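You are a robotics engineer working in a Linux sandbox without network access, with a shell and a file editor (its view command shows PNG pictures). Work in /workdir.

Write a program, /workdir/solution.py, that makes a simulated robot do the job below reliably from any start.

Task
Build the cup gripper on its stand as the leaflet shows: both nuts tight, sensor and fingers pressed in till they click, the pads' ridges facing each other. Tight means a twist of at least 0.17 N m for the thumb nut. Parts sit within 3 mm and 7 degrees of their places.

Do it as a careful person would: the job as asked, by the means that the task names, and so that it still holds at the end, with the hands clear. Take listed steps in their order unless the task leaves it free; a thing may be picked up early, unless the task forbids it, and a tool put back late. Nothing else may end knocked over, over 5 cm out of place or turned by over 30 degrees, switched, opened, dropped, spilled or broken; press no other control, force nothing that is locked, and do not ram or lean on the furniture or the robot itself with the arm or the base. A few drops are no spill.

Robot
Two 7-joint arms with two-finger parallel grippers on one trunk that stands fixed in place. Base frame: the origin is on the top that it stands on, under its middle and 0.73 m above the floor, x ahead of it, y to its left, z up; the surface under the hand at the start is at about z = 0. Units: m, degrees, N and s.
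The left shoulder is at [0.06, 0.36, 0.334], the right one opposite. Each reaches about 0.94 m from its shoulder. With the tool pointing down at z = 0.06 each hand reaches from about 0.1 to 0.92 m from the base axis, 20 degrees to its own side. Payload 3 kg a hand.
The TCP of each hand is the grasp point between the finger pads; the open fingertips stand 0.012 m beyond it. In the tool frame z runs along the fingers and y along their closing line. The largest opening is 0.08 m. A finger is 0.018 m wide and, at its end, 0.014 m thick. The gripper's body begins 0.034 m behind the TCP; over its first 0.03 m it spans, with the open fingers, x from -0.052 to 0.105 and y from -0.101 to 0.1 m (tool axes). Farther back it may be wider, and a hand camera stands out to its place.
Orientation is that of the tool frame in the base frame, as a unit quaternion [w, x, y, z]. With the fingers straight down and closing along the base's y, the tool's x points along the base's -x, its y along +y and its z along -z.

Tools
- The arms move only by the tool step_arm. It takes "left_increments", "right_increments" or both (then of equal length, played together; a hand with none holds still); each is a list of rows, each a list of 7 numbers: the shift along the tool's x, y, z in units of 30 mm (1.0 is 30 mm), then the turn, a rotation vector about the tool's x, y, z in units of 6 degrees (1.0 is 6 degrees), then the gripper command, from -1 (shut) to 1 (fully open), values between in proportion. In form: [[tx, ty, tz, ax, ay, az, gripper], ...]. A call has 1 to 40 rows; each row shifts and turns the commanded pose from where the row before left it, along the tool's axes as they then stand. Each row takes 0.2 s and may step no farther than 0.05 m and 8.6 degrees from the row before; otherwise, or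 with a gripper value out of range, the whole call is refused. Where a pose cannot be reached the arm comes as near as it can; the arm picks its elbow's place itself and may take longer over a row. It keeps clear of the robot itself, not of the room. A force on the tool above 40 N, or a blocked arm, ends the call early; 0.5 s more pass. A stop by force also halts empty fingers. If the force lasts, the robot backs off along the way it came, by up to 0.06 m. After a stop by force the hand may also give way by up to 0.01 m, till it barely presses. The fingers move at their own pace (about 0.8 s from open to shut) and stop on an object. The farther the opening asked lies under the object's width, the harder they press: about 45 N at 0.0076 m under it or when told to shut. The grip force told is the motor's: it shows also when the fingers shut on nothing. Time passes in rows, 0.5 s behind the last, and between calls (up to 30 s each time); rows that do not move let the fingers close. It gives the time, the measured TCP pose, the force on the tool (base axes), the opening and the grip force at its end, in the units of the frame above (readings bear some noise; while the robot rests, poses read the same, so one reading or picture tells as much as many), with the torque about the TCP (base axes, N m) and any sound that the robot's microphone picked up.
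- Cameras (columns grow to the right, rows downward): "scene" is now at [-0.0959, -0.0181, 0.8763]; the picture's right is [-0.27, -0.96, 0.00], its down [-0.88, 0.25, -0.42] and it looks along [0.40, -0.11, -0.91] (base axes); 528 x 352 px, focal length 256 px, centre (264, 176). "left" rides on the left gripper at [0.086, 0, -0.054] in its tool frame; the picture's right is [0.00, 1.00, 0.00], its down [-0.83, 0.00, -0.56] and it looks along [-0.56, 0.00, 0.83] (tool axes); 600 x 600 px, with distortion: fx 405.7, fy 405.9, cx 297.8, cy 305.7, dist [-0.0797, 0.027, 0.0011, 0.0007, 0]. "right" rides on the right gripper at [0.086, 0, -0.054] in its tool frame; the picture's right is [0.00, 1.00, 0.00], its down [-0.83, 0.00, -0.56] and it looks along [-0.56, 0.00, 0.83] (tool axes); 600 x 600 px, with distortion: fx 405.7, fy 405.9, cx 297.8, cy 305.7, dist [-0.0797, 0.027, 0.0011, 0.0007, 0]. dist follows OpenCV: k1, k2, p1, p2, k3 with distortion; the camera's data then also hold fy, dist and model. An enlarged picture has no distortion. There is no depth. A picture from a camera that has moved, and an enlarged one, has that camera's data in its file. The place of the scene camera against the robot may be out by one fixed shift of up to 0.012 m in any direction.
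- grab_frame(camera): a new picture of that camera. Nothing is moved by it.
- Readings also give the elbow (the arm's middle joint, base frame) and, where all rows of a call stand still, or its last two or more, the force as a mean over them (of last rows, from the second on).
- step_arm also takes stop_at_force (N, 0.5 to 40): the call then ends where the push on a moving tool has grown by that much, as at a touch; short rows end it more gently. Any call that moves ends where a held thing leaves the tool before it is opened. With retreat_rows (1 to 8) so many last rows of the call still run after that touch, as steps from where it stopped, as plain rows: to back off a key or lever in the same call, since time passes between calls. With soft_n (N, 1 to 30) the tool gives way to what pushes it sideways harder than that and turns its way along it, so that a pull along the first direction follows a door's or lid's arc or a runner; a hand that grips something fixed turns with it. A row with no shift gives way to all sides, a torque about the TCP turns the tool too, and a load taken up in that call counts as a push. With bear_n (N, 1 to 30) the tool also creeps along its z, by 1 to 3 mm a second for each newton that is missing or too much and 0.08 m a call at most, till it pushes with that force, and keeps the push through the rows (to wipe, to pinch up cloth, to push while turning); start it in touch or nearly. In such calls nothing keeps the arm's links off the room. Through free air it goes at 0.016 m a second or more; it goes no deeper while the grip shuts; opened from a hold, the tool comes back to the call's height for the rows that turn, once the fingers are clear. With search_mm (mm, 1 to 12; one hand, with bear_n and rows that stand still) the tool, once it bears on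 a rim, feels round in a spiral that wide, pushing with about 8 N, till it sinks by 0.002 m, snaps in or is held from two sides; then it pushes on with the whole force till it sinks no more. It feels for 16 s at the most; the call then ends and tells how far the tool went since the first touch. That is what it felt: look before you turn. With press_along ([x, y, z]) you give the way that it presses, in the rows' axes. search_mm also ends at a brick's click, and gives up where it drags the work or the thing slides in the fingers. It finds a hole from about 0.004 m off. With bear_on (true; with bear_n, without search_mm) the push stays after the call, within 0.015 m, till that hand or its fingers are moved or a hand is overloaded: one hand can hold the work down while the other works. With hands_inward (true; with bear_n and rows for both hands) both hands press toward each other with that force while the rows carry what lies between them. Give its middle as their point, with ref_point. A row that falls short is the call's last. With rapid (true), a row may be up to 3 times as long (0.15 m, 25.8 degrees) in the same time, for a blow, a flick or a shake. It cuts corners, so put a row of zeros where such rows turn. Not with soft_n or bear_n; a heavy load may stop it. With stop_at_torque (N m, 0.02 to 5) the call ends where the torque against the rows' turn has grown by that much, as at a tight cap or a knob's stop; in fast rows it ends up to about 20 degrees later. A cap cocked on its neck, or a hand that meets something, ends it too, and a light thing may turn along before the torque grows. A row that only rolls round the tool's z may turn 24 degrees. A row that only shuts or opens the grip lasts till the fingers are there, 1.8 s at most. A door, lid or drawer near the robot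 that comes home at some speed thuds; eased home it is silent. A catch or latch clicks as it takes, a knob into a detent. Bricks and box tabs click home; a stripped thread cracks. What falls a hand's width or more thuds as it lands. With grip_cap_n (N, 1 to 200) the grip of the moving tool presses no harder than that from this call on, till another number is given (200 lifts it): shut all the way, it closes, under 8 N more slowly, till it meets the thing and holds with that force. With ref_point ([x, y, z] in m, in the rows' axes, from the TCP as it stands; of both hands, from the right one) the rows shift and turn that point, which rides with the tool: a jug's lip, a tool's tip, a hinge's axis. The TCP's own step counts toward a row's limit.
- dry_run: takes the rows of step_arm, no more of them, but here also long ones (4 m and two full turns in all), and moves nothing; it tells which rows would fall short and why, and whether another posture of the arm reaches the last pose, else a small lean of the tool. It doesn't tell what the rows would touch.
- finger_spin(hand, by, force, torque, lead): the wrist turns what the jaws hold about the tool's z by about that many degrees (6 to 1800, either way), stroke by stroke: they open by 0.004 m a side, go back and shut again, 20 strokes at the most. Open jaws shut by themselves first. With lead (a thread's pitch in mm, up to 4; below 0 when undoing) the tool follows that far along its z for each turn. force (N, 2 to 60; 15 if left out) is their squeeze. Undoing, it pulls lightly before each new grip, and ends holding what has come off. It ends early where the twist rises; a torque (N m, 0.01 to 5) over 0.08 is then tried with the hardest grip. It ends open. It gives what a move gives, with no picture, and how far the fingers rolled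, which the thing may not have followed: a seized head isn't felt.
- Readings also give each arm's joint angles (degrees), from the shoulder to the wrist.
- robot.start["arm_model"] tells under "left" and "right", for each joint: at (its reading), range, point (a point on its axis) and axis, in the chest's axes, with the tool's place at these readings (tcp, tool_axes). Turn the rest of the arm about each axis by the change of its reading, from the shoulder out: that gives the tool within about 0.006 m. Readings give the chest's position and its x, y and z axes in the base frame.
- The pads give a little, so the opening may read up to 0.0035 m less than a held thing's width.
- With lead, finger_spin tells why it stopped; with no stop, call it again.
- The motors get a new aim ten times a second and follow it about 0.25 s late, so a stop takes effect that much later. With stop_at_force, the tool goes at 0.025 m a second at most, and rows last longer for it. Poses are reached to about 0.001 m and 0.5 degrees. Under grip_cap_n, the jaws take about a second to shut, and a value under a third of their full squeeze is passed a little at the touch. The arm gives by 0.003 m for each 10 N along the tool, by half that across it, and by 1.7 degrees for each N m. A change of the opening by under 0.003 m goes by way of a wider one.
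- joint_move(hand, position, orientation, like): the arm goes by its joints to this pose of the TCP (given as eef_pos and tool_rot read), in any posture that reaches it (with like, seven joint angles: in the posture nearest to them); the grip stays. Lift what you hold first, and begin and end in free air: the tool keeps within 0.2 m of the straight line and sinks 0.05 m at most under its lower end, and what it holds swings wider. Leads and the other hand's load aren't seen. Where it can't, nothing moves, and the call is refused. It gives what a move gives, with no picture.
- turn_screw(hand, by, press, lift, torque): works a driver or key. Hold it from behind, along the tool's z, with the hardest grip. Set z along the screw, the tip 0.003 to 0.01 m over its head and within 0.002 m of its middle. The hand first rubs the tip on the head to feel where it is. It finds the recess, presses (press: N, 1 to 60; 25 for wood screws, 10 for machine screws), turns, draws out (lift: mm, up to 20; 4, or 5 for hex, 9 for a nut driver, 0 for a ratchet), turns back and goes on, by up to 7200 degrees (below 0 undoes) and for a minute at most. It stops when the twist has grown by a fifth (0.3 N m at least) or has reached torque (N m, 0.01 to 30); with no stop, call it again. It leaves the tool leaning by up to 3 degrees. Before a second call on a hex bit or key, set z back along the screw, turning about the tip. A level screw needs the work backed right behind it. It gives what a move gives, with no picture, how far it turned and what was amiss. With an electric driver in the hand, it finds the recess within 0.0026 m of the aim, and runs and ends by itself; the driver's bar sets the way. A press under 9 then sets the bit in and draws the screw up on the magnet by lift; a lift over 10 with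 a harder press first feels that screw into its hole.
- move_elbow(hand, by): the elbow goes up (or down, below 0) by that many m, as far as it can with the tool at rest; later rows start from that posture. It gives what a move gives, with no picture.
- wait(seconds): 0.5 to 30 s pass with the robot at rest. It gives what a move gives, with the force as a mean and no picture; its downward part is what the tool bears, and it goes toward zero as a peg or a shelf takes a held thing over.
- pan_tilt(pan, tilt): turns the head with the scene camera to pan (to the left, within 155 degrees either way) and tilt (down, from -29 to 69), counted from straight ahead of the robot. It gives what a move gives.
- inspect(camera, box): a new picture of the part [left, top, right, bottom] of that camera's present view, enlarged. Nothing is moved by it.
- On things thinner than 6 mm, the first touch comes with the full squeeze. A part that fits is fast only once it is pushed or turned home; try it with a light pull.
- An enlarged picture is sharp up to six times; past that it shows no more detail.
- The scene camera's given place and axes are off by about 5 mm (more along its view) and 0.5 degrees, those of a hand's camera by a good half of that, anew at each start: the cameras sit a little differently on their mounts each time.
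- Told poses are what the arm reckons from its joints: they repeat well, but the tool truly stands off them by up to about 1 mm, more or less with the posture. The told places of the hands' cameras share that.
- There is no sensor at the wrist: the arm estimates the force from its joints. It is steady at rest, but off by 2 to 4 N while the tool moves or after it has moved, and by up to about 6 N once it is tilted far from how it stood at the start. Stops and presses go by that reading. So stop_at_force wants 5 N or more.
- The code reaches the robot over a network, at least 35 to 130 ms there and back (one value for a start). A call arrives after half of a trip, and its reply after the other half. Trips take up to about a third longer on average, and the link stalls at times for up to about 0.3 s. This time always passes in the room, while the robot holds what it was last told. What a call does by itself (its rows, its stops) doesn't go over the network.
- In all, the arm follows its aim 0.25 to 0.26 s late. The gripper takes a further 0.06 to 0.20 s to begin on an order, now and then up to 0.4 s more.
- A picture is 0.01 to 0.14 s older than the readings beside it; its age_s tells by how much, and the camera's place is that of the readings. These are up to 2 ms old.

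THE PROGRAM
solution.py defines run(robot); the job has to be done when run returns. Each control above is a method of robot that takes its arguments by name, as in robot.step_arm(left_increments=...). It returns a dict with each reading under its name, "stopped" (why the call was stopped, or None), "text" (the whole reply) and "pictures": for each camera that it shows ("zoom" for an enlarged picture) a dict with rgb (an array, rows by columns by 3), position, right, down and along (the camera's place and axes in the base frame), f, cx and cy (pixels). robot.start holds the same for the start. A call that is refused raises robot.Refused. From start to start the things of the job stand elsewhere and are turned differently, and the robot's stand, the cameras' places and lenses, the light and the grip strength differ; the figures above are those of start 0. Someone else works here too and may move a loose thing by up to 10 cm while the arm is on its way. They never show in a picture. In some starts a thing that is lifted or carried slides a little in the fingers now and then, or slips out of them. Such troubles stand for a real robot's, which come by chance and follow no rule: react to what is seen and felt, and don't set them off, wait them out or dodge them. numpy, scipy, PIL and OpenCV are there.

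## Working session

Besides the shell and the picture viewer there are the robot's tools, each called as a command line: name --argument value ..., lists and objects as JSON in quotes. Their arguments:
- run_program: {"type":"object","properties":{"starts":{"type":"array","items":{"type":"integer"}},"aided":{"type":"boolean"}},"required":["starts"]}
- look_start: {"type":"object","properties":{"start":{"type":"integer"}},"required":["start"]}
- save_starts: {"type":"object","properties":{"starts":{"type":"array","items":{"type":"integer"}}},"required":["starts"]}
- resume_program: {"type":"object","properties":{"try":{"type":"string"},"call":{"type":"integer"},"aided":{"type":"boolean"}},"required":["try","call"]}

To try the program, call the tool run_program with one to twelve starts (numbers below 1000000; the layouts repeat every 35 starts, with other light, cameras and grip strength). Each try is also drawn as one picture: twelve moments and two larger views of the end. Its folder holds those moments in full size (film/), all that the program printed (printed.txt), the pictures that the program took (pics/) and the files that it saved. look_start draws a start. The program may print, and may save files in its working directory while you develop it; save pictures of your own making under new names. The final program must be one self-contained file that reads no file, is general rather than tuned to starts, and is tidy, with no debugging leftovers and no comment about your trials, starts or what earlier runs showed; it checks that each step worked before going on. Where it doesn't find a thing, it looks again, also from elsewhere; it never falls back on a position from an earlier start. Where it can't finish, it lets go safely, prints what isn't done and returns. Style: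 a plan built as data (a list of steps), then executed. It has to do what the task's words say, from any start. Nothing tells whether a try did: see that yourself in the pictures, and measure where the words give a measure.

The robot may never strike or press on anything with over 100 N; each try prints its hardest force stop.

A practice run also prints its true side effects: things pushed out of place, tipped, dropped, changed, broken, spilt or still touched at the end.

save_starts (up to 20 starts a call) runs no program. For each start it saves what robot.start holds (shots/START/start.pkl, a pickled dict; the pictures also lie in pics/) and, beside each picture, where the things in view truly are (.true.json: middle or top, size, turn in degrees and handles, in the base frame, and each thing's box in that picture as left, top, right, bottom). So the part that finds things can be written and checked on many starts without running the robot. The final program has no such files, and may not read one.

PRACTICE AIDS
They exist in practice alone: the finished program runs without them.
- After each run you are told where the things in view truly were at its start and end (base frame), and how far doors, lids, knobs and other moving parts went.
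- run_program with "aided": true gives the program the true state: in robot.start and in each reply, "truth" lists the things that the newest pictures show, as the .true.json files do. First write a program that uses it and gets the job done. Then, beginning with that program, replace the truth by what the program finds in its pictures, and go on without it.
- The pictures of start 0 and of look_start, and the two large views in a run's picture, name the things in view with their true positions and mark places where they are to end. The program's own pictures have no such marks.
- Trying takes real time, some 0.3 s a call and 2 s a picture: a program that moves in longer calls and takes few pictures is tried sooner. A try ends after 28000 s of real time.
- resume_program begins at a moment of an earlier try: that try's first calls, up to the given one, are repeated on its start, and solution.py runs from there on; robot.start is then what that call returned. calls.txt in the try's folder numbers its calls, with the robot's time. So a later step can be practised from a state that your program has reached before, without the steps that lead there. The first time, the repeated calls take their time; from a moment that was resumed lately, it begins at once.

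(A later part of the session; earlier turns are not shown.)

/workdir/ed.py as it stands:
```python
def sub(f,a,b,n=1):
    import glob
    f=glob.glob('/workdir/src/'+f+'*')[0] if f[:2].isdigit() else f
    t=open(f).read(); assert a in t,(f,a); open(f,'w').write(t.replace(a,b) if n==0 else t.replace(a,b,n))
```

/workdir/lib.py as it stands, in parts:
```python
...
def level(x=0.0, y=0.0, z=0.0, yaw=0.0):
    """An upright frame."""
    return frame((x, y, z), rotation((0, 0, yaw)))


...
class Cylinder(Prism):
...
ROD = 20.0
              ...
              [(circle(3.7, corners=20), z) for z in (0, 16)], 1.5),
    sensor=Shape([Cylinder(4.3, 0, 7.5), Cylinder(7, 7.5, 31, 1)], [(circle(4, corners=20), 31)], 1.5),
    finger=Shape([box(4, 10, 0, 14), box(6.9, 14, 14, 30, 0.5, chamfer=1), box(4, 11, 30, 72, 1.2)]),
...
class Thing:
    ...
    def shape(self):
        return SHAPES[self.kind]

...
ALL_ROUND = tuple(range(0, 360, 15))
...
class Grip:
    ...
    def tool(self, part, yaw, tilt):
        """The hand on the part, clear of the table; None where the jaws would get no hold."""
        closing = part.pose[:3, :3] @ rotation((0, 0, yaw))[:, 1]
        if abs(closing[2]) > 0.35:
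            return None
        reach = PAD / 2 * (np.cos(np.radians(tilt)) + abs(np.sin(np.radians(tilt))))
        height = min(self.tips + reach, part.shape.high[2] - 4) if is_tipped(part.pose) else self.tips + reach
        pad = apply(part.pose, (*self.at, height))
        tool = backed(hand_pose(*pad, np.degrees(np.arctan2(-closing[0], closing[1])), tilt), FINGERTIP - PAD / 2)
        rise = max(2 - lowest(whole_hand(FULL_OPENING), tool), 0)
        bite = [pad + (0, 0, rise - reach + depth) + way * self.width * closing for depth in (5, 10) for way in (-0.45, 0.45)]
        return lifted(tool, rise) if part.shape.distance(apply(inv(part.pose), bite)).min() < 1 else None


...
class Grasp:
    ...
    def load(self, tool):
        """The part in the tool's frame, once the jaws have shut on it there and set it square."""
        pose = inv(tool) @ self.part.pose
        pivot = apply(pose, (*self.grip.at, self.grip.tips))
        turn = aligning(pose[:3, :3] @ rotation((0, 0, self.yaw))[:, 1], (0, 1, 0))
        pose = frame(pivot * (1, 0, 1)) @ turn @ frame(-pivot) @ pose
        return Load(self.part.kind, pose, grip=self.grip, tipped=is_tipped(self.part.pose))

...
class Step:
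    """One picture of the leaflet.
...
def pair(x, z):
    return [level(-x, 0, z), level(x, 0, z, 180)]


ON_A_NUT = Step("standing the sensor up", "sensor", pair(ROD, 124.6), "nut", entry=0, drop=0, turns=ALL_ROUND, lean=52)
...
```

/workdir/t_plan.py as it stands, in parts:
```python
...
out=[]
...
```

```bash
cd /workdir; cat src/72* src/80*
```

```text
# ----------------------------------------------- taking parts, putting them down

ATTEMPTS = 16
LONGEST_SLIP = 32.0


def small_slip(view, screens, tool, load):
    """How the load has moved in the tool's frame, if it has moved but little; and how well the picture shows that."""
    shape = Group([(load.shape, load.pose @ load.bias)])
    pose = fit([(view, screens)], shape, tool, (1, 0.4, 1, 0.7, 2, 0.7), (1, 0.7, 0.5, 0.35, 0.35))
    return inv(tool) @ pose, edge_score(view, shape, pose, screens)


def large_slip(view, screens, tool, load):
    """The same for a load that has sunk in the jaws, or turned about their closing line. Straight down is likeliest."""
    shape, poses = Group([(load.shape, load.pose @ load.bias)]), []
    for fall in np.linspace(0, LONGEST_SLIP - 6, 4):
        pitched = [lifted(tool, -fall) @ twist((0, 0, 0, 0, pitch, 0)) for pitch in np.arange(-30, 30.1, 2.5)]
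        poses += [fit([(view, screens)], shape, guess, (3, 0.4, 3, 0.7, 5, 0.7))
                  for _, guess in search(view, shape, pitched, tool[:3, :3:2].T, 7.5, 0.75, screens)]

    def score(pose):
        return edge_score(view, shape, pose, screens) - 0.025 * gap(tool, pose) - 0.004 * abs(offset(tool, pose)[4])

    best = max(poses, key=lambda pose: len(view.outline(shape, pose, screens)[0]) ** 0.5 * (score(pose) - 0.3), default=tool)
    return inv(tool) @ best, score(best)


class Handler(Surveyor):
    """Chooses grasps, takes parts, watches them in the jaws, and puts them down. `intent` is the grasp on its way."""

    def __init__(self, robot, steps):
        super().__init__(robot, steps)
        self.intent = None

    # ---- choosing

    def stage(self, load):
        """Where the load has to go next."""
        step = self.table.steps[load.kind]
        return step.via if load.tipped and step.via else step

    def is_intended(self, grasp):
        return self.intent is not None and grasp.arm is self.intent.arm and near(grasp.tool, self.intent.tool, 12, 10)

    def best_grasp(self, parts, sequel, tiers, but=(), more=()):
        """The cheapest grasp in the first tier that has one; or None.

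        `sequel` tells what it costs to go on from a load. Things in `but` count as gone, those in `more` as there."""
        obstacles = functools.lru_cache(lambda arm, part: self.table.obstacles(arm, [part, *but], more))
        for tilts, skews in tiers:
            options, rated = [grasp for part in parts for grasp in grasps(self.arms, part, tilts, skews)], {}
            for grasp in options:
                turn = norm(offset(grasp.arm.aim, grasp.tool)[3:])
                grasp.cost += turn / 30 + 20 * (grasp.arm is not self.active) + 50 * (not self.is_intended(grasp))
            for grasp in sorted(options, key=lambda grasp: grasp.cost):
                if len(rated) == 8 or any(cost < grasp.cost + 5 for cost in rated.values()):
                    break
                around = obstacles(grasp.arm, grasp.part)
                cost = sequel(grasp, around) if grasp.works(around) else np.inf
                if cost < np.inf:
                    rated[grasp] = grasp.cost + cost
            if rated:
                return min(rated, key=rated.get)
        return None

    def useful_grasp(self, parts, tiers=TIERS[:len(TILTS)]):
        """A grasp with which a part can go straight to the stand, or else be turned the right way up; or None."""
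        def fitting_cost(grasp, obstacles):
            load = grasp.load(grasp.tool)
            fitting = best_fitting(grasp.arm, load, self.stage(load), self.table, obstacles)
            return fitting.cost if fitting else np.inf

        def righting_cost(grasp, _):
            way = setting(grasp.load(grasp.tool))
            erectness = way[1].pose[2, 2] if way else -1
            return 100 * (1 - erectness) if erectness > grasp.part.pose[2, 2] + 0.25 else np.inf

        return (self.best_grasp(parts, fitting_cost, tiers)
                or self.best_grasp([part for part in parts if is_tipped(part.pose)], righting_cost, tiers))

    def any_grasp(self, parts, tiers=TIERS, but=(), more=()):
        """A grasp with which one of the parts can be moved; or None."""
        return self.best_grasp(parts, lambda grasp, _: 0 if setting(grasp.load(grasp.tool)) else np.inf, tiers, but, more)

    def clearing_grasp(self, part):
        """A grasp of a neighbour that is in the part's way; or None."""
        neighbours = sorted((thing for thing in self.table.loose
                             if thing is not part and thing.kind in GRIPS and gap(thing.pose, part.pose) < 170),
                            key=lambda thing: norm(thing.cloud - part.middle, axis=1).min())
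        for group in [[thing] for thing in neighbours] + [neighbours[:i + 1] for i in range(1, len(neighbours))]:
            grasp = self.any_grasp([part], but=group) and self.any_grasp(group)
            if grasp:
                return grasp
        return None

    # ---- picking

    def pick(self, choose):
        """Takes a part with the grasp that `choose` gives, which is asked again after each look. Gives the arm."""
        table, self.intent = self.table, None
        for _ in range(ATTEMPTS):
            grasp = choose()
            if grasp is None:
                break
            arm, part = grasp.arm, grasp.part
            if self.is_intended(grasp):
                self.take(grasp)
                return arm
            trace("grasp", arm.name, listing([part]), describe(grasp.tool), grasp.skew, grasp.opening, round(grasp.cost))  # dev
            with contextlib.suppress(NoWay):
                self.intent, count = None, min(len(table.of_kind(part.kind)), table.expected[part.kind])
                self.travel(arm, backed(grasp.tool, STAND_OFF), grasp.opening, grasp.tool)
                self.look_round(arm)
                if len(table.of_kind(part.kind)) < count:
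                    raise Setback(f"the {part.kind} is no longer where it was", part)
                self.intent = grasp
        for arm in self.arms:
            arm.shunned.clear()
        raise Setback("no way to take the part was found")

    def take(self, grasp):
        """Comes down on the part from where the hand waits, shuts the jaws on it, and lifts it."""
        arm, part = grasp.arm, grasp.part
        self.table.loose.remove(part)
        others = [thing.solid for thing in self.table.loose if thing.score > 0.35 and gap(thing.pose, part.pose) < 150]
        self.close_in(grasp, others)
        arm.set_opening(0)
        view, screens = arm.look(part.corners, 8), self.table.screens(arm) + others
        load, turnable = grasp.load(arm.pose), bool(period_of(part.kind, part.pose))
        pose = arm.pose @ load.pose
        guesses = search(view, part.shape, [turned(pose, part.shape, yaw) for yaw in (-3, -1.5, 0, 1.5, 3) if turnable or not yaw],
                         FLAT, 2 + abs(grasp.skew) / 4, 0.5, screens)
        held = fit([(view, screens)], part.shape, guesses[0][1] if guesses else pose, leeway(pose, 2, 0.1, 3 * turnable))
        show("held", view, [Thing(part.kind, held)], screens)  # dev
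        arm.load, load.pose, load.score = load, inv(arm.pose) @ held, edge_score(view, part.shape, held, screens)
        load.bias = inv(load.pose) @ small_slip(view, screens, arm.pose, load)[0] @ load.pose
        trace("  took", "shut", offset(pose, held), "w", round(arm.width, 1), "bias", offset(np.eye(4), load.bias), round(load.score, 2))  # dev
        path = way_out(arm.aim, part)
        if not (arm.still_holds() and arm.move(path[0], stride=5, stop_at_force=25) and arm.move(path[-1], stride=20)):
            arm.shunned.append(grasp.tool)
            raise Setback(f"the {part.kind} did not come up")
        self.check_load(arm)

    def close_in(self, grasp, others):
        """Brings the open jaws round the part, and makes its pose exact from a picture above it and one at it."""
        arm, part = grasp.arm, grasp.part
        turnable = bool(period_of(part.kind, part.pose))
        spread = leeway(part.pose, 4, 1, 6 * turnable)
        first = arm.look(part.corners, 12), self.table.screens(arm) + others
        seen = pin_down(first[0], part.kind, part.pose, first[1], 4, (-4, -2, 0, 2, 4) if turnable else (0,))
        show("first", first[0], [seen], first[1])  # dev
        if seen.score < (LIKELY if part.score == EXAMINED else 0.5) and edge_score(first[0], *seen.solid, first[1]) < 0.72:
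            raise Setback(f"the {part.kind} is not as it seemed", part)
        part.pose, arm.opening = fit([first], part.shape, seen.pose, spread), grasp.opening
        tool = grasp.grip.tool(part, grasp.yaw + grasp.skew, grasp.tilt)
        arrived = (tool is not None and arm.move(backed(tool, 50)) and arm.move(backed(tool, 6), stop_at_force=12)
                   and arm.move(tool, stride=2, stop_at_force=10))
        if not arrived:
            arm.shunned.append(grasp.tool)
            raise Setback(f"the fingers did not get round the {part.kind}", part)
        second = arm.look(part.corners), self.table.screens(arm) + others
        before = part.pose  # dev
        part.pose = fit([first, second], part.shape, part.pose, spread)
        show("second", second[0], [part], second[1])  # dev
        trace("  close", round(seen.score, 2), offset(before, part.pose), round(edge_score(second[0], *part.solid, second[1]), 2))  # dev
        if edge_score(second[0], *part.solid, second[1]) < 0.25:
            raise Setback(f"the {part.kind} is not between the fingers", part)

    @staticmethod
    def check_grip(arm):
        if not arm.still_holds():
            raise Setback(f"the {arm.load.kind} slipped out")

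    def check_load(self, arm, view=None):
        """Looks whether the part is still in the jaws, and where it has slid to."""
        self.check_grip(arm)
        load, corners = arm.load, arm.load.seen_from(arm.pose).corners
        screens = arm.screens()[:1] + [thing.solid for thing in self.table.assembly]
        view = view or arm.look(np.vstack([corners, corners - (0, 0, LONGEST_SLIP)]))
        slip, score = small_slip(view, screens, arm.pose, load)
        trace("  load", offset(np.eye(4), slip), round(score, 2))  # dev
        if score < 0.9 * load.score:
            far, far_score = large_slip(view, screens, arm.pose, load)
            trace("  load far" if far_score > score + 0.1 else "  # far", offset(np.eye(4), far), round(far_score, 2))  # dev
            if far_score > score + 0.1:
                slip, score = far, far_score
        if score > 0.5 * load.score and not near(level(), slip, 0.5, 1):
            load.pose = slip @ load.pose
        show("load", view, [load.seen_from(arm.pose)], screens[:1])  # dev

    # ---- putting down

    def free_places(self, arm, tool, part):
        """Frames on the table, the best first, in which the arm can set down its load with the tool at that pose."""
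        obstacles = self.table.obstacles(arm)
        space = cKDTree(obstacles.points[:, :2]).query(PLACES)[0] - part.shape.radius
        outlying = np.maximum(abs(PLACES[:, 1]) - 240, 0) + np.maximum(300 - PLACES[:, 0], 0)
        costs = norm(PLACES - arm.aim[:2, 3], axis=1) - 5 * np.minimum(space, 70) + 1.5 * outlying
        for i in np.argsort(costs):
            if space[i] < 15 - part.shape.radius / 3 or norm(PLACES[i] - self.table.stand[:2, 3]) < 200:
                continue
            for yaw in sorted(range(-150, 181, 30), key=abs):
                place = level(*PLACES[i], 0, yaw_of(arm.aim @ POINTING_DOWN) + yaw)
                path = way_out(place @ tool, part)
                if (strain(arm, obstacles, place @ tool, path[-1]) < 30
                        and obstacles.room(part.seen_from(place).solid) >= PLENTY
                        and all(obstacles.hand_room(pose, arm.load.grip.width + 14) > 5 for pose in [place @ tool] + path)):
                    yield place

    def handy_place(self, arm, tool, part):
        """A free place from which the part can go on toward the stand; failing that, any free place."""
        self.intent = None
        some, all_places = itertools.tee(itertools.islice(self.free_places(arm, tool, part), 24))
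        tiers = TIERS[1:len(TILTS)] if is_tipped(part.pose) else [((0,), (0,))]
        return next(itertools.chain((place for place in some if self.useful_grasp([part.seen_from(place)], tiers)),
                                    all_places), None)

    def put_down(self, arm):
        """Leaves the load at a free place on the table, as nearly upright as can be."""
        load = arm.load
        self.check_load(arm)
        for _ in range(4):
            way = setting(load)
            place = self.handy_place(arm, *way) if way else None
            if place is None:
                break
            tool, part, held = place @ way[0], way[1].seen_from(place), load.pose
            trace("  put", listing([part]), part.pose[2], describe(tool))  # dev
            with contextlib.suppress(NoWay):
                self.travel(arm, way_out(tool, part)[-1], onward=tool)
                self.look_round(arm)
                self.check_load(arm)
                if near(held, load.pose, 1.5, 3) and self.set_down(arm, tool, part):
                    self.table.loose.append(part)
                    return
        raise Setback(f"no place was found for the {load.kind}")

    def set_down(self, arm, tool, part):
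        """Lowers the load till it touches the table, and lets go. Tells whether it did."""
        path, obstacles = way_out(tool, part), self.table.obstacles(arm)
        if obstacles.hand_room(path[0], arm.load.grip.width + 10, arm.load) < 1:
            return False
        if arm.move(*path[:0:-1], stride=20) and arm.move(path[0], stop_at_force=12):
            arm.move(lifted(tool, -1), stride=1, stop_at_force=6)
        self.check_grip(arm)
        if abs(arm.pose[2, 3] - tool[2, 3]) > 6:
            arm.shunned.append(tool)
            arm.move(*path[1:], stride=20)
            return False
        self.let_go(arm, 10)
        return True

    @staticmethod
    def let_go(arm, slack=RELEASE):
        arm.set_opening(max(arm.load.grip.width, arm.width) + slack)
        arm.load = None
        arm.back_off()
# -------------------------------------------------------------------- plan

@dataclass(frozen=True)
class Step:
    """One picture of the leaflet.

    seats:  where its parts go, in the stand's frame (x along the rods)
    onto:   the part that guides them in
    entry:  how far above its seat a part meets that guide
    drop:   how far it may slide down by itself, where the hand cannot follow
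    snap:   the last bit of the way, which takes `fasten`
    turns:  the turns in the seat that make no difference
    lean:   how far from upright the hand may be
    aside:  how far to the side the part is held to look past it
    rolls:  the turns of the hand that must be within reach
    via:    where a part that lies on its side is stood up first"""
    name: str
    kind: str
    seats: list
    onto: str
    entry: float
    drop: float = 2
    snap: float = 0
    fasten: object = None
    turns: tuple = (0, 180)
    lean: float = 26
    aside: float = 55
    rolls: tuple = ()
    via: object = None

    def carry_out(self, builder):
        builder.add_parts(self)


@dataclass(frozen=True)
class Chore:
    """Work between the pictures of the leaflet."""
    name: str
    carry_out: object


def pair(x, z):
    return [level(-x, 0, z), level(x, 0, z, 180)]


ON_A_NUT = Step("standing the sensor up", "sensor", pair(ROD, 124.6), "nut", entry=0, drop=0, turns=ALL_ROUND, lean=52)
PLAN = [
    Chore("looking over the table", Builder.survey),
    Chore("making room round the stand", Builder.make_room),
    Step("adapter disc", "disc", [level(z=28)], "stand", entry=87, drop=50, lean=14),
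    Step("light ring", "ring", [level(z=40)], "stand", entry=75, drop=38, lean=14),
    Step("motor block", "motor", [level(z=50)], "stand", entry=65, drop=12),
    Chore("making room under the rail", Builder.make_room),
    Step("rail housing", "rail", [level(z=80)], "stand", entry=35, aside=85),
    Step("pinion", "pinion", [level(z=88)], "motor", entry=10, drop=8, lean=14),
    Step("toothed slides", "slide", pair(50, 88), "rail", entry=11, turns=(0,)),
    Step("end stops", "stop", pair(72.5, 88), "rail", entry=11),
    Step("cover plate", "cover", [level(z=99)], "stand", entry=16, aside=75),
    Step("thumb nuts", "nut", pair(ROD, 109), "stand", entry=6, snap=3.6, lean=3,
         fasten=Builder.screw_down, rolls=(-STROKE, STROKE)),
    Chore("checking the first nut", Builder.retighten),
    Step("cup sensor", "sensor", [level(z=100.5)], "cover", entry=8.5, snap=2, lean=40,
         fasten=Builder.click_home, via=ON_A_NUT),
    Step("fingers", "finger", pair(50, 95.7), "slide", entry=15, snap=2, fasten=Builder.click_home),
    Step("cup pads", "pad", pair(50, 137.5), "finger", entry=30, snap=3, turns=(0,), fasten=Builder.press_home),
    Chore("setting the slides", Builder.set_slides),
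]


def run(robot):
    builder = Builder(robot, [step for step in PLAN if isinstance(step, Step)])
    builder = resumed(robot) or builder  # dev
    for done, step in enumerate(PLAN):
        if done < DEV["step"]: continue  # dev
        DEV["step"] = done  # dev
        try:
            step.carry_out(builder)
        except (Setback, robot.Refused) as trouble:
            print(f"Stopped at {step.name}: {trouble}. Not done: {', '.join(rest.name for rest in PLAN[done:])}.")
            break
    else:
        print("The cup gripper is built.")
    builder.withdraw()
```

```bash
cd /workdir; cat src/75*
```

```text
# ---------------------------------------------------------------- building

TIGHT = 0.17
STROKE = 55.0
RUN_DOWN = 16
NUT_OPENING = 28.0
STAND_DOUBT = (0.6, 0.6, 0.25, 0.08, 0.08, 0.2)
NUDGES = [(0, 0), (0.9, 0), (-0.9, 0), (0, 0.9), (0, -0.9)]


class Builder(Handler):
    """Fits the parts and fastens them. `holds` tells by kind and side with which arm and pose a part was let go."""

    def __init__(self, robot, steps):
        super().__init__(robot, steps)
        self.holds = collections.defaultdict(dict)

    # ---- looking at the stand

    def refit_stand(self, arm, views):
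        table = self.table
        runners = [thing.solid for thing in table.assembly if RUNS[thing.kind]]
        table.stand = fit([(view, screens + runners) for view, screens in views], table.firm, arm.stand, STAND_DOUBT)

    def sight_built(self, part, views):
        """The pose in the base frame at which a built part shows now, and how well."""
        table = self.table
        others = [thing.seen_from(table.stand).solid for thing in table.built if thing is not part]
        expected = table.stand @ (part.seat if RUNS[part.kind] else part.pose)
        pose, score = fit_along([(view, screens + others) for view, screens in views], part.shape, expected,
                                (0.7, 0.7, 0, 0, 0, 0.7), RUNS[part.kind])
        trace("  sight", part.kind, describe(table.stand, 2), "off seat", offset(table.stand @ part.seat, pose)[[0, 1, 5]], round(score, 2))  # dev
        show("hover", views[-1][0], [Thing(part.kind, pose)], views[-1][1] + others)  # dev
        table.note_run(part, inv(table.stand) @ pose)
        return pose, score

    # ---- fitting

    def go_beside(self, arm, step, seat):
        """Takes the load to where the camera can look past it at the stand."""
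        above = lifted(self.table.stand @ seat, step.entry + 30) @ inv(arm.load.pose)
        asides = [frame(way * self.table.stand[:3, 1]) @ above for way in (-step.aside, step.aside)]
        obstacles = self.table.obstacles(arm)
        for pose in sorted(asides, key=lambda pose: strain(arm, obstacles, pose)):
            with contextlib.suppress(NoWay):
                return self.travel(arm, pose, onward=above)
        return self.travel(arm, above)

    def aim_at(self, arm, step, seat):
        """Brings the load over the seat. Gives the seat's pose as the camera shows it; None if the load has slid."""
        table, load, held = self.table, arm.load, arm.load.pose
        self.go_beside(arm, step, seat)
        self.check_load(arm)
        if not near(held, load.pose, 1.5, 3):
            return None
        views = [(arm.look(apply(table.stand, table.firm.corners)), arm.screens())]
        self.refit_stand(arm, views)
        show("aside", views[0][0], table.assembly, views[0][1])  # dev
        hover = lifted(table.stand @ seat, step.entry + 6) @ inv(load.pose)
        if not (arm.move(lifted(hover, 24), lifted(hover, 10)) and arm.move(hover, stride=4, stop_at_force=12)):
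            raise Setback(f"the {step.kind} did not get over its seat")
        view = arm.look(np.vstack([apply(table.stand @ seat, load.shape.corners), load.seen_from(arm.pose).corners]), 12)
        self.check_load(arm, view)
        if not near(held, load.pose, 1.5, 3):
            arm.move(lifted(hover, 24), stride=10)
            return None
        views.append((view, arm.screens()))
        self.refit_stand(arm, views)
        base = min((thing for thing in table.built if thing.kind == step.onto), key=lambda thing: gap(thing.seat, seat))
        return self.sight_built(base, views)[0] @ inv(base.seat) @ seat

    def lower(self, arm, step, seat, drop):
        """Lowers the load into the seat, till it is `drop` above it. Tells whether it got there."""
        tool, enough = seat @ inv(arm.load.pose), drop + step.snap + 1.8
        if not arm.settle(lifted(tool, step.entry + 2)):
            return False
        aim, arm.clicked = lifted(arm.aim, -step.entry - 2), False
        if arm.move(lifted(aim, max(step.entry - 5, drop + 0.3)), stride=1.5, stop_at_force=14):
            trace("  entered", arm.pose[:3, 3] - tool[:3, 3], arm.force)  # dev
            if step.entry - 5 > drop:
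                arm.move(lifted(aim, drop + 0.3), stride=4 if step.entry > 25 else 1.5, stop_at_force=14)
        trace("  lowered", arm.pose[:3, 3] - tool[:3, 3], arm.force)  # dev
        if arm.still_holds() and arm.pose[2, 3] - tool[2, 3] > max(step.entry - 3, enough):
            arm.bear_down(10, search_mm=3)
            trace("  searched", arm.pose[:3, 3] - tool[:3, 3], arm.force)  # dev
        return arm.still_holds() and arm.pose[2, 3] - tool[2, 3] < enough

    def fit_load(self, arm, step):
        """Fits the load and lets go of it. Gives its seat, or None where it cannot be fitted as it is held."""
        table, nudges = self.table, list(NUDGES)
        for _ in range(ATTEMPTS):
            fitting = best_fitting(arm, arm.load, step, table, table.obstacles(arm))
            if fitting is None or not nudges:
                break
            trace("  fitting", describe(fitting.seat), fitting.drop, round(fitting.cost))  # dev
            with contextlib.suppress(NoWay):
                seat = self.aim_at(arm, step, fitting.seat)
                if seat is None:
                    continue
                seat = frame((*table.stand[:2, :2] @ nudges.pop(0), 0)) @ seat
                if self.lower(arm, step, seat, fitting.drop):
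                    checkpoint(self, "lowered", locals())  # dev
                    if step.fasten:
                        step.fasten(self, arm, seat)
                    self.holds[step.kind][fitting.seat[0, 3] > 0] = arm, arm.aim
                    self.let_go(arm)
                    return fitting.seat
                self.check_grip(arm)
                fail_fast("not lowered")  # dev
                if not arm.move(lifted(seat, step.entry + 15) @ inv(arm.load.pose), stride=5, stop_at_force=25):
                    raise Setback(f"the {step.kind} is stuck")
        return None

    def verify(self, arm, step, seat):
        """Looks whether the part sits in its seat, if need be from other sides too, and if so counts it as built."""
        table, shape = self.table, SHAPES[step.kind]
        view = arm.look(apply(table.stand @ seat, shape.corners), 35)
        self.refit_stand(arm, [(view, arm.screens() + [(shape, table.stand @ seat)])])
        screens = arm.screens() + [thing.solid for thing in table.assembly]
        pose, score = fit_along([(view, screens)], shape, table.stand @ seat,
                                (1, 1, 0.7, 0.5, 0.5, 2 if LOOKS[step.kind].period > 90 else 0), RUNS[step.kind])
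        trace("  seat", offset(table.stand @ seat, pose), round(score, 2), "stand", describe(table.stand, 2))  # dev
        show("seat", view, [Thing(step.kind, pose)], screens)  # dev
        if score > 0.3 and is_seated(step.kind, table.stand @ seat, pose):
            table.add_built(step.kind, seat, inv(table.stand) @ pose)
        else:
            print(f"{step.name}: the {step.kind} does not show in its seat")
            fail_fast("not in seat")  # dev
            self.account_for(Thing(step.kind, table.stand @ seat), fastened=True)

    # ---- fastening

    @staticmethod
    def stroke(arm, centre):
        """Grips the nut anew and turns it clockwise. Once it is tight, the fingers slip on it."""
        if arm.set_opening(NUT_OPENING) and arm.roll(centre, -STROKE) and arm.set_opening(0):
            if arm.width < NUT_OPENING - 9:
                raise Setback("the nut is not between the fingers")
            arm.roll(lifted(centre, -1), STROKE)

    def tighten(self, arm, centre):
        """Turns the nut till it takes a twist well above what is asked, and then once more."""
        for _ in range(6):
            self.stroke(arm, centre)
            if arm.set_opening(NUT_OPENING) and arm.roll(centre, 0) and arm.feels_twist(1.3 * TIGHT):
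                self.stroke(arm, centre)
                arm.set_opening(NUT_OPENING)
                arm.roll(centre, 0)
                return
        raise Setback("the nut does not get tight")

    def screw_down(self, arm, seat):
        centre = GRIPS["nut"][0].tool(Thing("nut", seat), yaw_of(inv(seat) @ arm.aim @ POINTING_DOWN), 0)
        arm.roll(arm.aim, STROKE)
        for _ in range(RUN_DOWN):
            self.stroke(arm, centre)
        self.tighten(arm, centre)

    def come_back(self, arm, tool, opening):
        """Brings the open jaws round a part that they have fitted."""
        self.travel(arm, backed(tool, 50), opening)
        if not (arm.move(backed(tool, 30), stride=10) and arm.move(tool, stride=4, stop_at_force=12)):
            raise Setback("the fingers met something on the way to the stand")

    def retighten(self):
        """The second nut presses the stack down a little, so the first one is tried again."""
        arm, centre = next(iter(self.holds["nut"].values()))

        def turn():
            self.come_back(arm, centre, NUT_OPENING + 4)
            self.tighten(arm, centre)
            arm.back_off()

        if not any(self.attempt("checking the first nut", turn) for _ in range(3)):
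            raise Setback("the first nut could not be checked")

    def press_home(self, arm, _):
        arm.bear_down(8)
        self.check_grip(arm)

    def click_home(self, arm, _):
        for force in (10, 18, 28):
            if not arm.clicked:
                self.check_grip(arm)
                arm.bear_down(force)
        if not arm.clicked:
            raise Setback(f"the {arm.load.kind} did not click")

    # ---- setting the slides

    def pad_runs(self):
        """Looks across the rail. Gives, by side, how far each pad stands off its place along it."""
        table, arm = self.table, self.active or self.arms[0]
        across = wrap(yaw_of(table.stand) + 90 - arm.chain.bearing(table.stand), 180)
        for turn, tilt in itertools.product((0, -25, 25), (10, 30)):
            with contextlib.suppress(NoWay):
                self.travel(arm, arm.vantage(apply(table.stand, (0, 0, 140)), across + turn, tilt, 230), FULL_OPENING)
                views = [(arm.look(np.vstack([thing.corners for thing in table.assembly])), arm.screens())]
                self.refit_stand(arm, views)
                pads = [thing for thing in table.built if thing.kind == "pad"]
                if all(self.sight_built(pad, views)[1] > 0.4 for pad in pads):
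                    return {pad.seat[0, 3] > 0: pad.pose[0, 3] - pad.seat[0, 3] for pad in pads}
        raise Setback("the pads do not show on the fingers")

    def shift_pad(self, side, distance):
        """Takes hold of a pad and moves it along the rail, with its finger and its slide."""
        (arm, tool), opening = self.holds["pad"][side], GRIPS["pad"][0].width + 10
        self.come_back(arm, tool, opening)
        arm.set_opening(0)
        arm.move(frame(distance * self.table.stand[:3, 0]) @ arm.aim, stride=1, stop_at_force=15)
        trace("  shifted", round(distance, 1), (inv(self.table.stand) @ arm.pose - inv(self.table.stand) @ tool)[:3, 3], arm.force)  # dev
        arm.set_opening(opening)
        arm.back_off()

    def set_slides(self):
        """The work may have made a slide creep along the rail. If so, it is put back."""
        for allowed in (1.3, 1.3, 1.5, 1.7, 2.0, 2.3):
            checkpoint(self, "slides")  # dev
            side, run = max(self.pad_runs().items(), key=lambda item: abs(item[1]))
            if abs(run) < allowed:
                return
            self.attempt("setting the slides", lambda: self.shift_pad(side, -run))
        raise Setback("a slide does not stay in its place")

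    # ---- setbacks

    def account_for(self, stray, fastened=False):
        """Looks for a stray part. It counts as built if it sits in its seat as it should, and else as loose."""
        table, step = self.table, self.table.steps[stray.kind]
        part = self.track_down(stray)
        if part is None:
            return
        pose, period = inv(table.stand) @ part.pose, LOOKS[part.kind].period
        for seat in table.open_seats(step) if fastened or not step.fasten else ():
            yaw = yaw_of(inv(seat) @ pose)
            seat = seat @ level(yaw=min(step.turns, key=lambda turn: abs(wrap(turn - yaw))) if period > 90 else yaw)
            if is_seated(part.kind, seat, pose):
                table.add_built(part.kind, seat, pose)
                return
        table.merge([part], table.loose)

    def recover(self, stray):
        """Brings the working hand into free air after a setback, and looks for a part that has gone astray."""
        arm = self.active
        low = arm is not None and arm.aim[2, 3] < 200
        if arm and arm.load:
            if not arm.still_holds() or low and not arm.move(lifted(arm.aim, 45), stride=5, stop_at_force=20):
                stray = arm.load.seen_from(arm.pose)
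                self.let_go(arm)
        elif low:
            arm.set_opening(max(arm.opening, arm.width + RELEASE * (arm.opening == 0)))
            here, behind = (self.table.obstacles(arm).hand_room(backed(arm.aim, way), arm.width) for way in (0, 50))
            if behind >= min(here, 0):
                arm.back_off()
        if stray:
            self.account_for(stray)

    def attempt(self, name, action):
        """Tells whether the action went without a setback."""
        try:
            action()
        except Setback as setback:
            print(f"{name}: {setback}")
            fail_fast(setback)  # dev
            with contextlib.suppress(Setback):
                self.recover(setback.stray)
            return False
        return True

    # ---- the steps of the plan

    def hand_with(self, choose):
        """The arm that holds a part; if none does, one is picked first."""
        return self.active if self.active and self.active.load else self.pick(choose)

    def advance(self, step):
        """Fetches a part of the step and fits it; or else moves it, or what is in its way, to a better place."""
        def choose():
            parts = self.table.of_kind(step.kind)[:self.table.expected[step.kind]]
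            return self.useful_grasp(parts) or self.any_grasp(parts) or next(filter(None, map(self.clearing_grasp, parts)), None)

        arm = self.hand_with(choose)
        stage = self.stage(arm.load)
        seat = self.fit_load(arm, stage) if stage.kind == step.kind else None
        if seat is None:
            self.put_down(arm)
        elif stage is step:
            self.verify(arm, step, seat)
        else:
            self.table.loose.append(Thing(step.kind, self.table.stand @ seat, EXAMINED))

    def add_parts(self, step):
        table, searches = self.table, [LOOKOUTS, MORE_LOOKOUTS] * 3
        for arm in self.arms:
            arm.shunned.clear()
        for _ in range(ATTEMPTS * len(step.seats)):
            if not table.open_seats(step):
                return
            checkpoint(self, step.kind)  # dev
            if table.of_kind(step.kind) or self.active and self.active.load:
                self.attempt(step.name, lambda: self.advance(step))
            elif searches:
                self.attempt(step.name, lambda: self.search_table([step.kind], searches.pop(0)))
            else:
                raise Setback(f"no {step.kind} is to be seen")
        if table.open_seats(step):
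            raise Setback("it did not work in many attempts")

    def will_be_shut_in(self, part):
        """Whether the part gets harder to take once the parts before it are on the stand."""
        table = self.table
        earlier = list(itertools.takewhile(lambda kind: kind != part.kind, table.steps))
        more = [Thing(kind, table.stand @ seat) for kind in earlier for seat in table.open_seats(table.steps[kind])]
        gone = [thing for thing in table.loose if thing.kind in earlier]
        tier = next((tier for tier in TIERS if self.any_grasp([part], [tier], gone)), None)
        return tier is not None and not self.any_grasp([part], [tier], gone, more)

    def make_room(self):
        """Moves parts that lie close to the stand away while they can still be reached."""
        table = self.table

        def choose():
            return self.any_grasp([thing for thing in table.loose if thing.kind in GRIPS and thing.kind != "finger"
                                   and gap(thing.pose, table.stand) < 190 and self.will_be_shut_in(thing)])

        for _ in range(ATTEMPTS):
            if not (self.active and self.active.load or choose()):
                return
            checkpoint(self, "room")  # dev
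            self.attempt("making room", lambda: self.put_down(self.hand_with(choose)))

    def withdraw(self):
        """Leaves what is still held on the table, and takes the hand away."""
        for _ in range(3):
            if self.active and self.active.load:
                self.attempt("letting go", lambda: self.put_down(self.active))
        for _ in range(2):
            self.attempt("withdrawing", self.park)
```

```bash
cd /workdir; cat t_plan.py; cat x.py; cat devhook.py; cat off.py; cat build.sh ed.py; nproc; free -g
```

```text
# offline walk through the plan on the true layouts: python3 t_plan.py 0 1 2 ...
import sys; from off import *
LAY=pickle.load(open('v/layouts.pkl','rb')); ST=pickle.load(open('v/stands.pkl','rb'))
LAY[0].append(('pad',73,-479,0,-19,0))
for k,v in (pickle.load(open('v/more.pkl','rb')) if os.path.exists('v/more.pkl') else {}).items(): LAY[k]+=v
LEAF=frame(axes=np.roll(np.eye(3),1,axis=0))
def thing(t):
    if t[5]>45:
        f=np.array([o[1:3] for o in cur if o[0]=='finger']).mean(0)
        return Thing(t[0],level(t[1],t[2],0,np.degrees(np.arctan2(t[2]-f[1],t[1]-f[0])))@LYING['sensor'][0]@level(z=-15.5),.8)
    return Thing(t[0],level(t[1],t[2],t[3],t[4])@(LEAF if t[0]=='leaflet' else np.eye(4)),.8)
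out=[]
def jumpto(arm,p): arm.aim=arm.pose=p; j=arm.chain.solve(p); arm.joints=arm.joints if j is None else j
Arm.can_follow=lambda s,path: True
def follow(s,path): jumpto(s,path[-1]); return True
Arm.follow=follow
class Sim(Builder):
    def look_round(s,arm): pass
    def check_load(s,arm,view=None): pass
    def take(s,g):
        tilt=np.degrees(np.arccos(min(1,-g.tool[2,2]))); s.last='%s(%d,%d)%s t%d s%d'%(g.part.kind,*g.part.pose[:2,3],g.arm.name[0],round(tilt),g.skew)
        if tilt>30: out.append(s.last)
        g.arm.load=g.load(g.tool); g.arm.opening=0; g.arm.width=g.grip.width; s.table.loose.remove(g.part); jumpto(g.arm,way_out(g.tool,g.part)[-1])
    def set_down(s,arm,tool,part):
        out.append('PUT %s->(%d,%d) z%.1f'%(s.last,*part.middle[:2],part.pose[2,2])); arm.load=None; return True
    def aim_at(s,arm,step,seat): s.go_beside(arm,step,seat); return s.table.stand@seat
    def lower(s,arm,step,seat,drop):
        if step.entry==0: out.append('perched')
        jumpto(arm,backed(lifted(seat,drop)@inv(arm.load.pose),50)); return True
    def let_go(s,arm): arm.load=None
    def verify(s,arm,step,seat): s.table.add_built(step.kind,seat,seat)
    def attempt(s,name,action):
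        try: action()
        except Setback as e:
            out.append('!%s: %s'%(name,e))
            if 'no way to take' in str(e) or 'no place' in str(e): raise
def checkpoint(*a): pass
for st in PLAN:
    if isinstance(st,Step): object.__setattr__(st,'fasten',None)
rb=types.SimpleNamespace(start=pickle.load(open('shots/0/start.pkl','rb')))
def setup(n):
    global cur
    cur=LAY[n]; b=Sim(rb,[s for s in PLAN if isinstance(s,Step)]); T=b.table; T.stand=upright(ST[n])
    TH=[thing(t) for t in cur]; T.leaflet=next((t for t in TH if t.kind=='leaflet'),Thing('leaflet',level(680,T.stand[1,3],0,-90)@LEAF)); T.loose=[t for t in TH if t.kind!='leaflet']
    if not T.of_kind('holder'): f=T.of_kind('finger'); T.loose.append(Thing('holder',level(*(f[0].pose[:2,3]+f[1].pose[:2,3])/2,0,yaw_of(f[0].pose))))
    for a in b.arms: jumpto(a,a.parking)
    return b
if __name__=='__main__':
  for n in map(int,sys.argv[1:]):
    out.clear(); t0=time.time(); b=setup(n); T=b.table
    for step in PLAN[1:]:
        if isinstance(step,Step):
            while len(T.of_kind(step.kind))<len(T.open_seats(step)): b.verify(None,step,T.open_seats(step)[0])
        try: b.make_room() if 'room' in step.name else isinstance(step,Step) and b.add_parts(step)
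        except Setback as e:
            out.append('FAIL '+step.name+' '+listing(T.of_kind(step.kind) if isinstance(step,Step) else []))
            for a in b.arms: a.load=None
            if isinstance(step,Step):
                T.loose=[t for t in T.loose if t.kind!=step.kind]
                for seat in T.open_seats(step): b.verify(None,step,seat)
    print(n,'%ds'%(time.time()-t0),' | '.join(out),flush=True)
DEV.update(fast=False,keep=False)

# ---- dev hooks
import pickle,os,sys,time,traceback
np.set_printoptions(precision=2,suppress=True,linewidth=220)
DEV=dict(n=0,calls=0,fast=False,resume=None,t=0,after=None,keep=False,step=0,seen=set())
LOG=open('log.txt','w'); TRUTH=open('truth.txt','w')
def trace(*a): print('%4d'%DEV['t'],*a,file=LOG,flush=True)
def listing(T): return ' '.join('%s(%d,%d,%d|%.2f)'%(t.kind,*t.pose[:2,3],yaw_of(t.pose),t.score) for t in T)
def describe(P,n=0):
    if P[2,2]<0: return '[%d %d %d yaw %d tilt %d]'%(*P[:3,3],np.degrees(np.arctan2(-P[0,1],P[1,1])),np.degrees(np.arcsin(P[2,0])))
    return str(np.round([*P[:3,3],yaw_of(P)],n))
def sound(arm): return [l for l in arm.text.split('\n') if 'sound' in l.lower() or 'hear' in l.lower()]
def show(tag,view,things,screens=()):
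    im=(255*(view.rgb[:,:,::-1]/255.)**.7).astype('u1').copy()
    for k,t in enumerate(things):
        px=view.outline(t.shape,t.pose,list(screens)+[o.solid for o in things if o is not t and len(things)<20 and tag=='aside'])[1]
        for u,v in px: cv2.circle(im,(int(round(u*16)),int(round(v*16))),12,(255,0,255),-1,cv2.LINE_AA,4)
        if tag=='round' and len(px): cv2.putText(im,'%s %.2f'%(t.kind,t.score),tuple(int(c) for c in px.mean(0)),0,.45,(0,255,255),1,cv2.LINE_AA)
    DEV['n']+=1; name='o%03d_%s_%s'%(DEV['n'],tag,things[0].kind if tag not in('round','aside') else '')
    cv2.imwrite(name+'.jpg',im); trace('   #',name)
    if tag!='round' or DEV['keep']: pickle.dump((dict(jpg=cv2.imencode('.png' if DEV['keep'] else '.jpg',view.rgb,[1,95])[1],f=view.f,cx=view.centre[0]+.5,cy=view.centre[1]+.5),view.pose,[(t.kind,t.pose) for t in things],[(next((k for k in SHAPES if SHAPES[k] is b),None) or ('trunk' if b in TRUNK.values() else float(2*b.solids[0].outline[:,1].max())),p) for b,p in screens]),open(name+'.pkl','wb'))
class Counted:
    def __init__(s,robot): s.r=robot; s.start=robot.start; s.Refused=robot.Refused
    def __getattr__(s,name):
        def f(**k):
            DEV['calls']+=1; r=getattr(s.r,name)(**k); DEV['t']=r.get('time',DEV['t'])
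            for t in r.get('truth') or []:
                key=(t['name'],*np.round(np.array(t['centre'])/.004),round(t['tilt']/10))
                if key not in DEV['seen']: DEV['seen'].add(key); print('%4d'%DEV['t'],t['name'],np.round(np.array(t['centre'])*1000,1),t['yaw'],t['tilt'],file=TRUTH,flush=True)
            extra={k:v for k,v in r.items() if not k.startswith(('left','right','chest','head','every row','stopped')) and 'times;' not in k and 'stops so far' not in k and k not in('stopped','text','time','pictures','truth')}
            if extra: trace('   EXTRA',name,extra)
            elif name!='dry_run' and any(w in r.get('text','') for w in ('click','thud','crack')): trace('   TEXT',r['text'][:150],r['text'][-150:])
            return r
        return f
def flat(x):
    if isinstance(x,Thing): return ('T',type(x).__name__,{k:flat(v) for k,v in vars(x).items()})
    if isinstance(x,Grip): return ('G',vars(x))
    return [flat(y) for y in x] if isinstance(x,list) else x
def unflat(x):
    if isinstance(x,tuple) and x[0]=='T': return globals()[x[1]](**{k:unflat(v) for k,v in x[2].items()})
    if isinstance(x,tuple) and x[0]=='G': return Grip(**{k:v for k,v in x[1].items() if k!='x'})
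    return [unflat(y) for y in x] if isinstance(x,list) else x
def checkpoint(b,tag,loc=None):
    for a in b.arms: a.call('wait',seconds=.5) if a is b.active and tag=='lowered' else None
    trace('== checkpoint',tag,'call',DEV['calls'])
    pickle.dump(dict(table={k:flat(v) for k,v in vars(b.table).items() if k!='steps'},arms=[{k:flat(v) for k,v in vars(a).items() if k not in('robot','chain','reply')} for a in b.arms],
      active=b.active and b.active.name,step=DEV['step'],holds={k:{s:(a.name,c) for s,(a,c) in d.items()} for k,d in b.holds.items()},model=DEV['start'],seat=loc and loc.get('seat'),fseat=loc and loc['fitting'].seat),open('state%d.pkl'%DEV['calls'],'wb'))
    if DEV.get('until')==tag or DEV.get('until')==(tag,loc and loc['step'].kind): raise SystemExit
def fail_fast(e):
    trace('SETBACK',e)
    DEV['setbacks']=DEV.get('setbacks',0)+1
    if DEV['fast'] or DEV['setbacks']>DEV.get('most',9): raise SystemExit
def restore(robot):
    run_,call=DEV['resume']; S=pickle.load(open('/workdir/runs/%s/state%d.pkl'%(run_,call),'rb'))
    robot.start=DEV['start']=S['model']; b=Builder(robot,[s for s in PLAN if isinstance(s,Step)]); DEV['calls']=call
    vars(b.table).update({k:unflat(v) for k,v in S['table'].items()})
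    for a,d in zip(b.arms,S['arms']): vars(a).update({k:unflat(v) for k,v in d.items()})
    arm={a.name:a for a in b.arms}
    b.active=arm.get(S['active']); b.S=S; b.holds.update({k:{s:(arm[n],c) for s,(n,c) in d.items()} for k,d in S.get('holds',{}).items()}); b.holds['nut'].update({i:(arm[n],c) for i,(n,c) in enumerate(S.get('nuts',[]))})
    if 'step' in S: DEV['step']=S['step']
    else:
        for t in b.table.built[1:]: b.table.expected[t.kind]-=1
        DEV['step']=next(i for i,s in enumerate(PLAN) if isinstance(s,Step) and b.table.open_seats(s))
    for a in b.arms: a.stand=a.stand if a.stand is not None else level(359.8,-149.4,0,90)
    return b
def resumed(robot):
    if not DEV['resume']: return None
    b=restore(robot)
    if DEV['after']: DEV['after'](b)
    return b
real_run=run
def run(robot):
    robot=Counted(robot)
    if robot.start['time']<1: DEV['resume']=None
    if DEV['resume']: robot.start=pickle.load(open('/workdir/runs/%s/state%d.pkl'%DEV['resume'],'rb'))['model']
    DEV['start']={k:v for k,v in robot.start.items() if k!='truth'}
    try: real_run(robot)
    except SystemExit: pass
    except Exception: trace('CRASH',traceback.format_exc()); print('crash',traceback.format_exc()[-600:])
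    finally: trace('end',DEV['calls'])
# offline access to a checkpoint: b=state(run,call)
import os,types,pickle
os.chdir('/tmp'); src=open('/workdir/lib.py').read()+open('/workdir/devhook.py').read(); exec(src); os.chdir('/workdir')
def state(run_,call):
    DEV['resume']=(run_,call); return restore(types.SimpleNamespace(start=None,Refused=ValueError))
def shot(path):
    p,pose,things,sc=pickle.load(open(path,'rb')); p['rgb']=cv2.imdecode(p['jpg'],1)
    return View(p,pose),[Thing(k,P) for k,P in things],[(SHAPES[k] if k in SHAPES else TRUNK['left'] if k=='trunk' else jaws(round(-k)),P) for k,P in sc]
#!/bin/bash
# build.sh            : final solution.py (lines ending in "# dev" dropped)
# build.sh lib.py     : same, for import
# build.sh dev [file] : solution.py with dev lines, devhook.py and an optional extra file
python3 - "$@" <<'PY'
import sys,glob
a=sys.argv[1:]; dev=a[:1]==['dev']
t='\n\n'.join(open(f).read().rstrip('\n')+'\n' for f in sorted(glob.glob('/workdir/src/[0-9][0-9]_*.py')))
if dev: t+='\n'+''.join(open('/workdir/'+f).read() for f in ['devhook.py']+a[1:])
else: t=''.join(l for l in t.splitlines(True) if not l.rstrip().endswith('# dev'))
open('/workdir/'+(a[0] if a and not dev else 'solution.py'),'w').write(t)
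PY
def sub(f,a,b,n=1):
    import glob
    f=glob.glob('/workdir/src/'+f+'*')[0] if f[:2].isdigit() else f
    t=open(f).read(); assert a in t,(f,a); open(f,'w').write(t.replace(a,b) if n==0 else t.replace(a,b,n))
2
               total        used        free      shared  buff/cache   available
Mem:               3           0           3           0           0           3
Swap:              0           0           0
```

```bash
cd /workdir; export OMP_NUM_THREADS=1; python3 - <<'E'
from ed import sub
sub('80','ON_A_NUT = Step("standing the sensor up", "sensor", pair(ROD, 124.6), "nut", entry=0, drop=0, turns=ALL_ROUND, lean=52)',
 'LOOSELY = Step("standing the sensor up in its hole", "sensor", [level(z=102.3)], "cover", entry=6.7, drop=6, lean=50)')
sub('80','via=ON_A_NUT','via=LOOSELY')
sub('60','part.shape.high[2] - 4) if','part.shape.high[2] - 2) if')
sub('20','Cylinder(4.3, 0, 7.5)','Cylinder(4.3, 0, 7.5, chamfer=1)')
sub('t_plan.py',"if step.entry==0: out.append('perched')","if 'standing' in step.name: out.append('perched drop %.0f lean %d'%(drop,np.degrees(np.arccos(-(seat@inv(arm.load.pose))[2,2]))))")
E
./build.sh lib.py; (timeout 500 python3 t_plan.py 18 & timeout 500 python3 t_plan.py 20; wait); grep -n "sensor" runs/031_start123/log.txt | head -20; grep -n -A14 "checkpoint sensor call 857" runs/031_start123/log.txt | cut -c1-200; grep -v "  #" runs/031_start123/log.txt | grep -A22 "checkpoint sensor call 857" | cut -c1-200
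```

```text
20 18s PUT rail(170,200)r t12 s0->(200,120) z1.0 | sensor(525,-407)r t45 s0 | perched drop 5 lean 45
18 44s PUT stop(358,152)r t0 s0->(470,270) z1.0 | PUT slide(337,-83)l t24 s0->(320,-150) z1.0 | PUT sensor(470,-208)l t0 s0->(530,-270) z0.0 | sensor(518,-259)r t45 s0 | perched drop 5 lean 45
82: 158 found slide(337,-83,-96|0.79) slide(354,-417,-68|0.69) pad(338,-330,75|0.81) finger(425,-284,91|0.66) pad(208,-144,28|0.69) rail(278,307,94|0.64) notebook(608,520,102|0.52) cover(435,69,-172|0.82) nut(198,-200,0|0.67) disc(223,-9,129|0.82) holder(425,-222,90|0.40) motor(301,449,117|0.76) nut(259,-87,0|0.65) ring(175,157,138|0.78) stop(415,203,-145|0.83) stop(358,151,-5|0.77) finger(424,-161,91|0.46) sensor(469,-201,-11|0.65) pinion(501,51,8|0.59)
874:1115 == checkpoint sensor call 824
875:1115 grasp left sensor(470,-200,-12|0.58) [496 -205 14 yaw 167 tilt 0] 0 28.0 65
879:1123 grasp left sensor(503,-270,-25|0.71) [523 -280 14 yaw 153 tilt 0] 0 28.0 64
883:1129    # o185_first_sensor
887:1137    # o186_second_sensor
890:1140    # o187_held_sensor
895:1143    # o188_load_sensor
897:1143    # o189_load_sensor
898:1143   put sensor(521,-257,-146|0.60) [-1.  0. -0.  7.] [534 -277 14 yaw 123 tilt 0]
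903:1150    # o191_load_sensor
910:1160 == checkpoint sensor call 857
911:1160 grasp right sensor(521,-257,-146|0.60) [537 -281 16 yaw -56 tilt 45] 0 28.0 121
919:1189    # o193_first_sensor
923:1197    # o194_second_sensor
926:1199    # o195_held_sensor
931:1202    # o196_load_sensor
937:1217    # o197_load_sensor
942:1221    # o199_load_sensor
954:1228 == checkpoint sensor call 896
910:1160 == checkpoint sensor call 857
911-1160 grasp right sensor(521,-257,-146|0.60) [537 -281 16 yaw -56 tilt 45] 0 28.0 121
912-1170    # err left 542 [-2.15 -0.9   0.6 ] [1.  0.2 0.7]
913-1179    # err left 103 [-1.21  0.58  1.18] [0.  0.3 0.9]
914-1182    # err left 458 [-3.3  -1.43  0.5 ] [-0.1  0.9  1.8]
915-1182    # joints left [-55.9 -25.   -4.  137.   -1.8  67.7   1.4]
916-1188    # err right 589 [ 0.16 -1.44 -1.75] [-0.1  0.1  0.7]
917-1188    # joints right [ -3.5  35.   -3.4 112.3  37.1  70.3  25.4]
918-1189    # o192_round_
919-1189    # o193_first_sensor
920-1192    # err right 20 [-0.44 -1.46 -1.5 ] [-0.3  0.4  0.9]
921-1194    # err right 44 [-0.78 -1.04 -0.39] [ 1.6 -0.1  1.4]
922-1195    # err right 6 [-0.33 -0.27 -0.25] [-0.2  0.8  1.4]
923-1197    # o194_second_sensor
924-1197   close 0.9 [ 0.09 -0.05  0.06 -0.06 -0.   -0.  ] 0.87
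1160 == checkpoint sensor call 857
1160 grasp right sensor(521,-257,-146|0.60) [537 -281 16 yaw -56 tilt 45] 0 28.0 121
1197   close 0.9 [ 0.09 -0.05  0.06 -0.06 -0.   -0.  ] 0.87
1199   took shut [ 0.01 -0.64 -0.09 -1.82 -0.01 -0.  ] w 13.0 bias [ 0.32 -0.01  0.03 -0.02 -0.21 -0.01] 0.89
1202   load [-0.1  -0.04  0.11 -0.01 -0.15  0.05] 0.88
1202   fitting [-20.   0. 125. 135.] 0.0 45
1217   load [-0.18  0.04  0.27 -0.11 -0.3   0.08] 0.88
1221   load [-0.24  0.04  0.25 -0.13 -0.21  0.09] 0.9
1221   sight nut [310.46  50.45  -0.09  90.1 ] off seat [ 0.05  0.13 -0.  ] 0.74
1222    miss [-0.59  0.03 -0.39]
1223   entered [ 0.21 -0.27  0.01] [ 1.8 -1.3  0.3]
1223   lowered [ 0.21 -0.27  0.01] [ 1.8 -1.3  0.3]
1224 == checkpoint lowered call 893
1228 == checkpoint sensor call 896
1228 grasp right sensor(310,30,-134|2.00) [310 30 150 yaw -134 tilt 0] 0 28.0 55
1231 SETBACK the sensor is no longer where it was
1250   located sensor(309,48,14|0.22) [-0.04  0.01  1.   98.52] 3 [310.47  30.51   0.   310.47  30.51 135.  ] 13
1269   located sensor(310,49,-141|0.25) [ 0.02 -0.01  1.   97.56] 3 [310.5   48.31   0.   310.5   48.31 135.  ] 18
1280 == checkpoint sensor call 944
1352   located sensor(436,-158,-154|0.18) [-0.49  0.23  0.84 61.79] 3 [ 448.75 -164.08    0.    399.38 -148.73  135.  ] 3
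1403   located sensor(310,70,26|0.18) [  0.01  -0.03   1.   126.19] 3 [163.42 144.59   0.   336.7  -87.89 135.  ] 10
1403 == checkpoint sensor call 1038
1497   located sensor(311,111,76|0.18) [-0.31 -0.4  -0.86 32.37] 3 [279.04 113.1    0.   339.05 155.59 135.  ] 12
```

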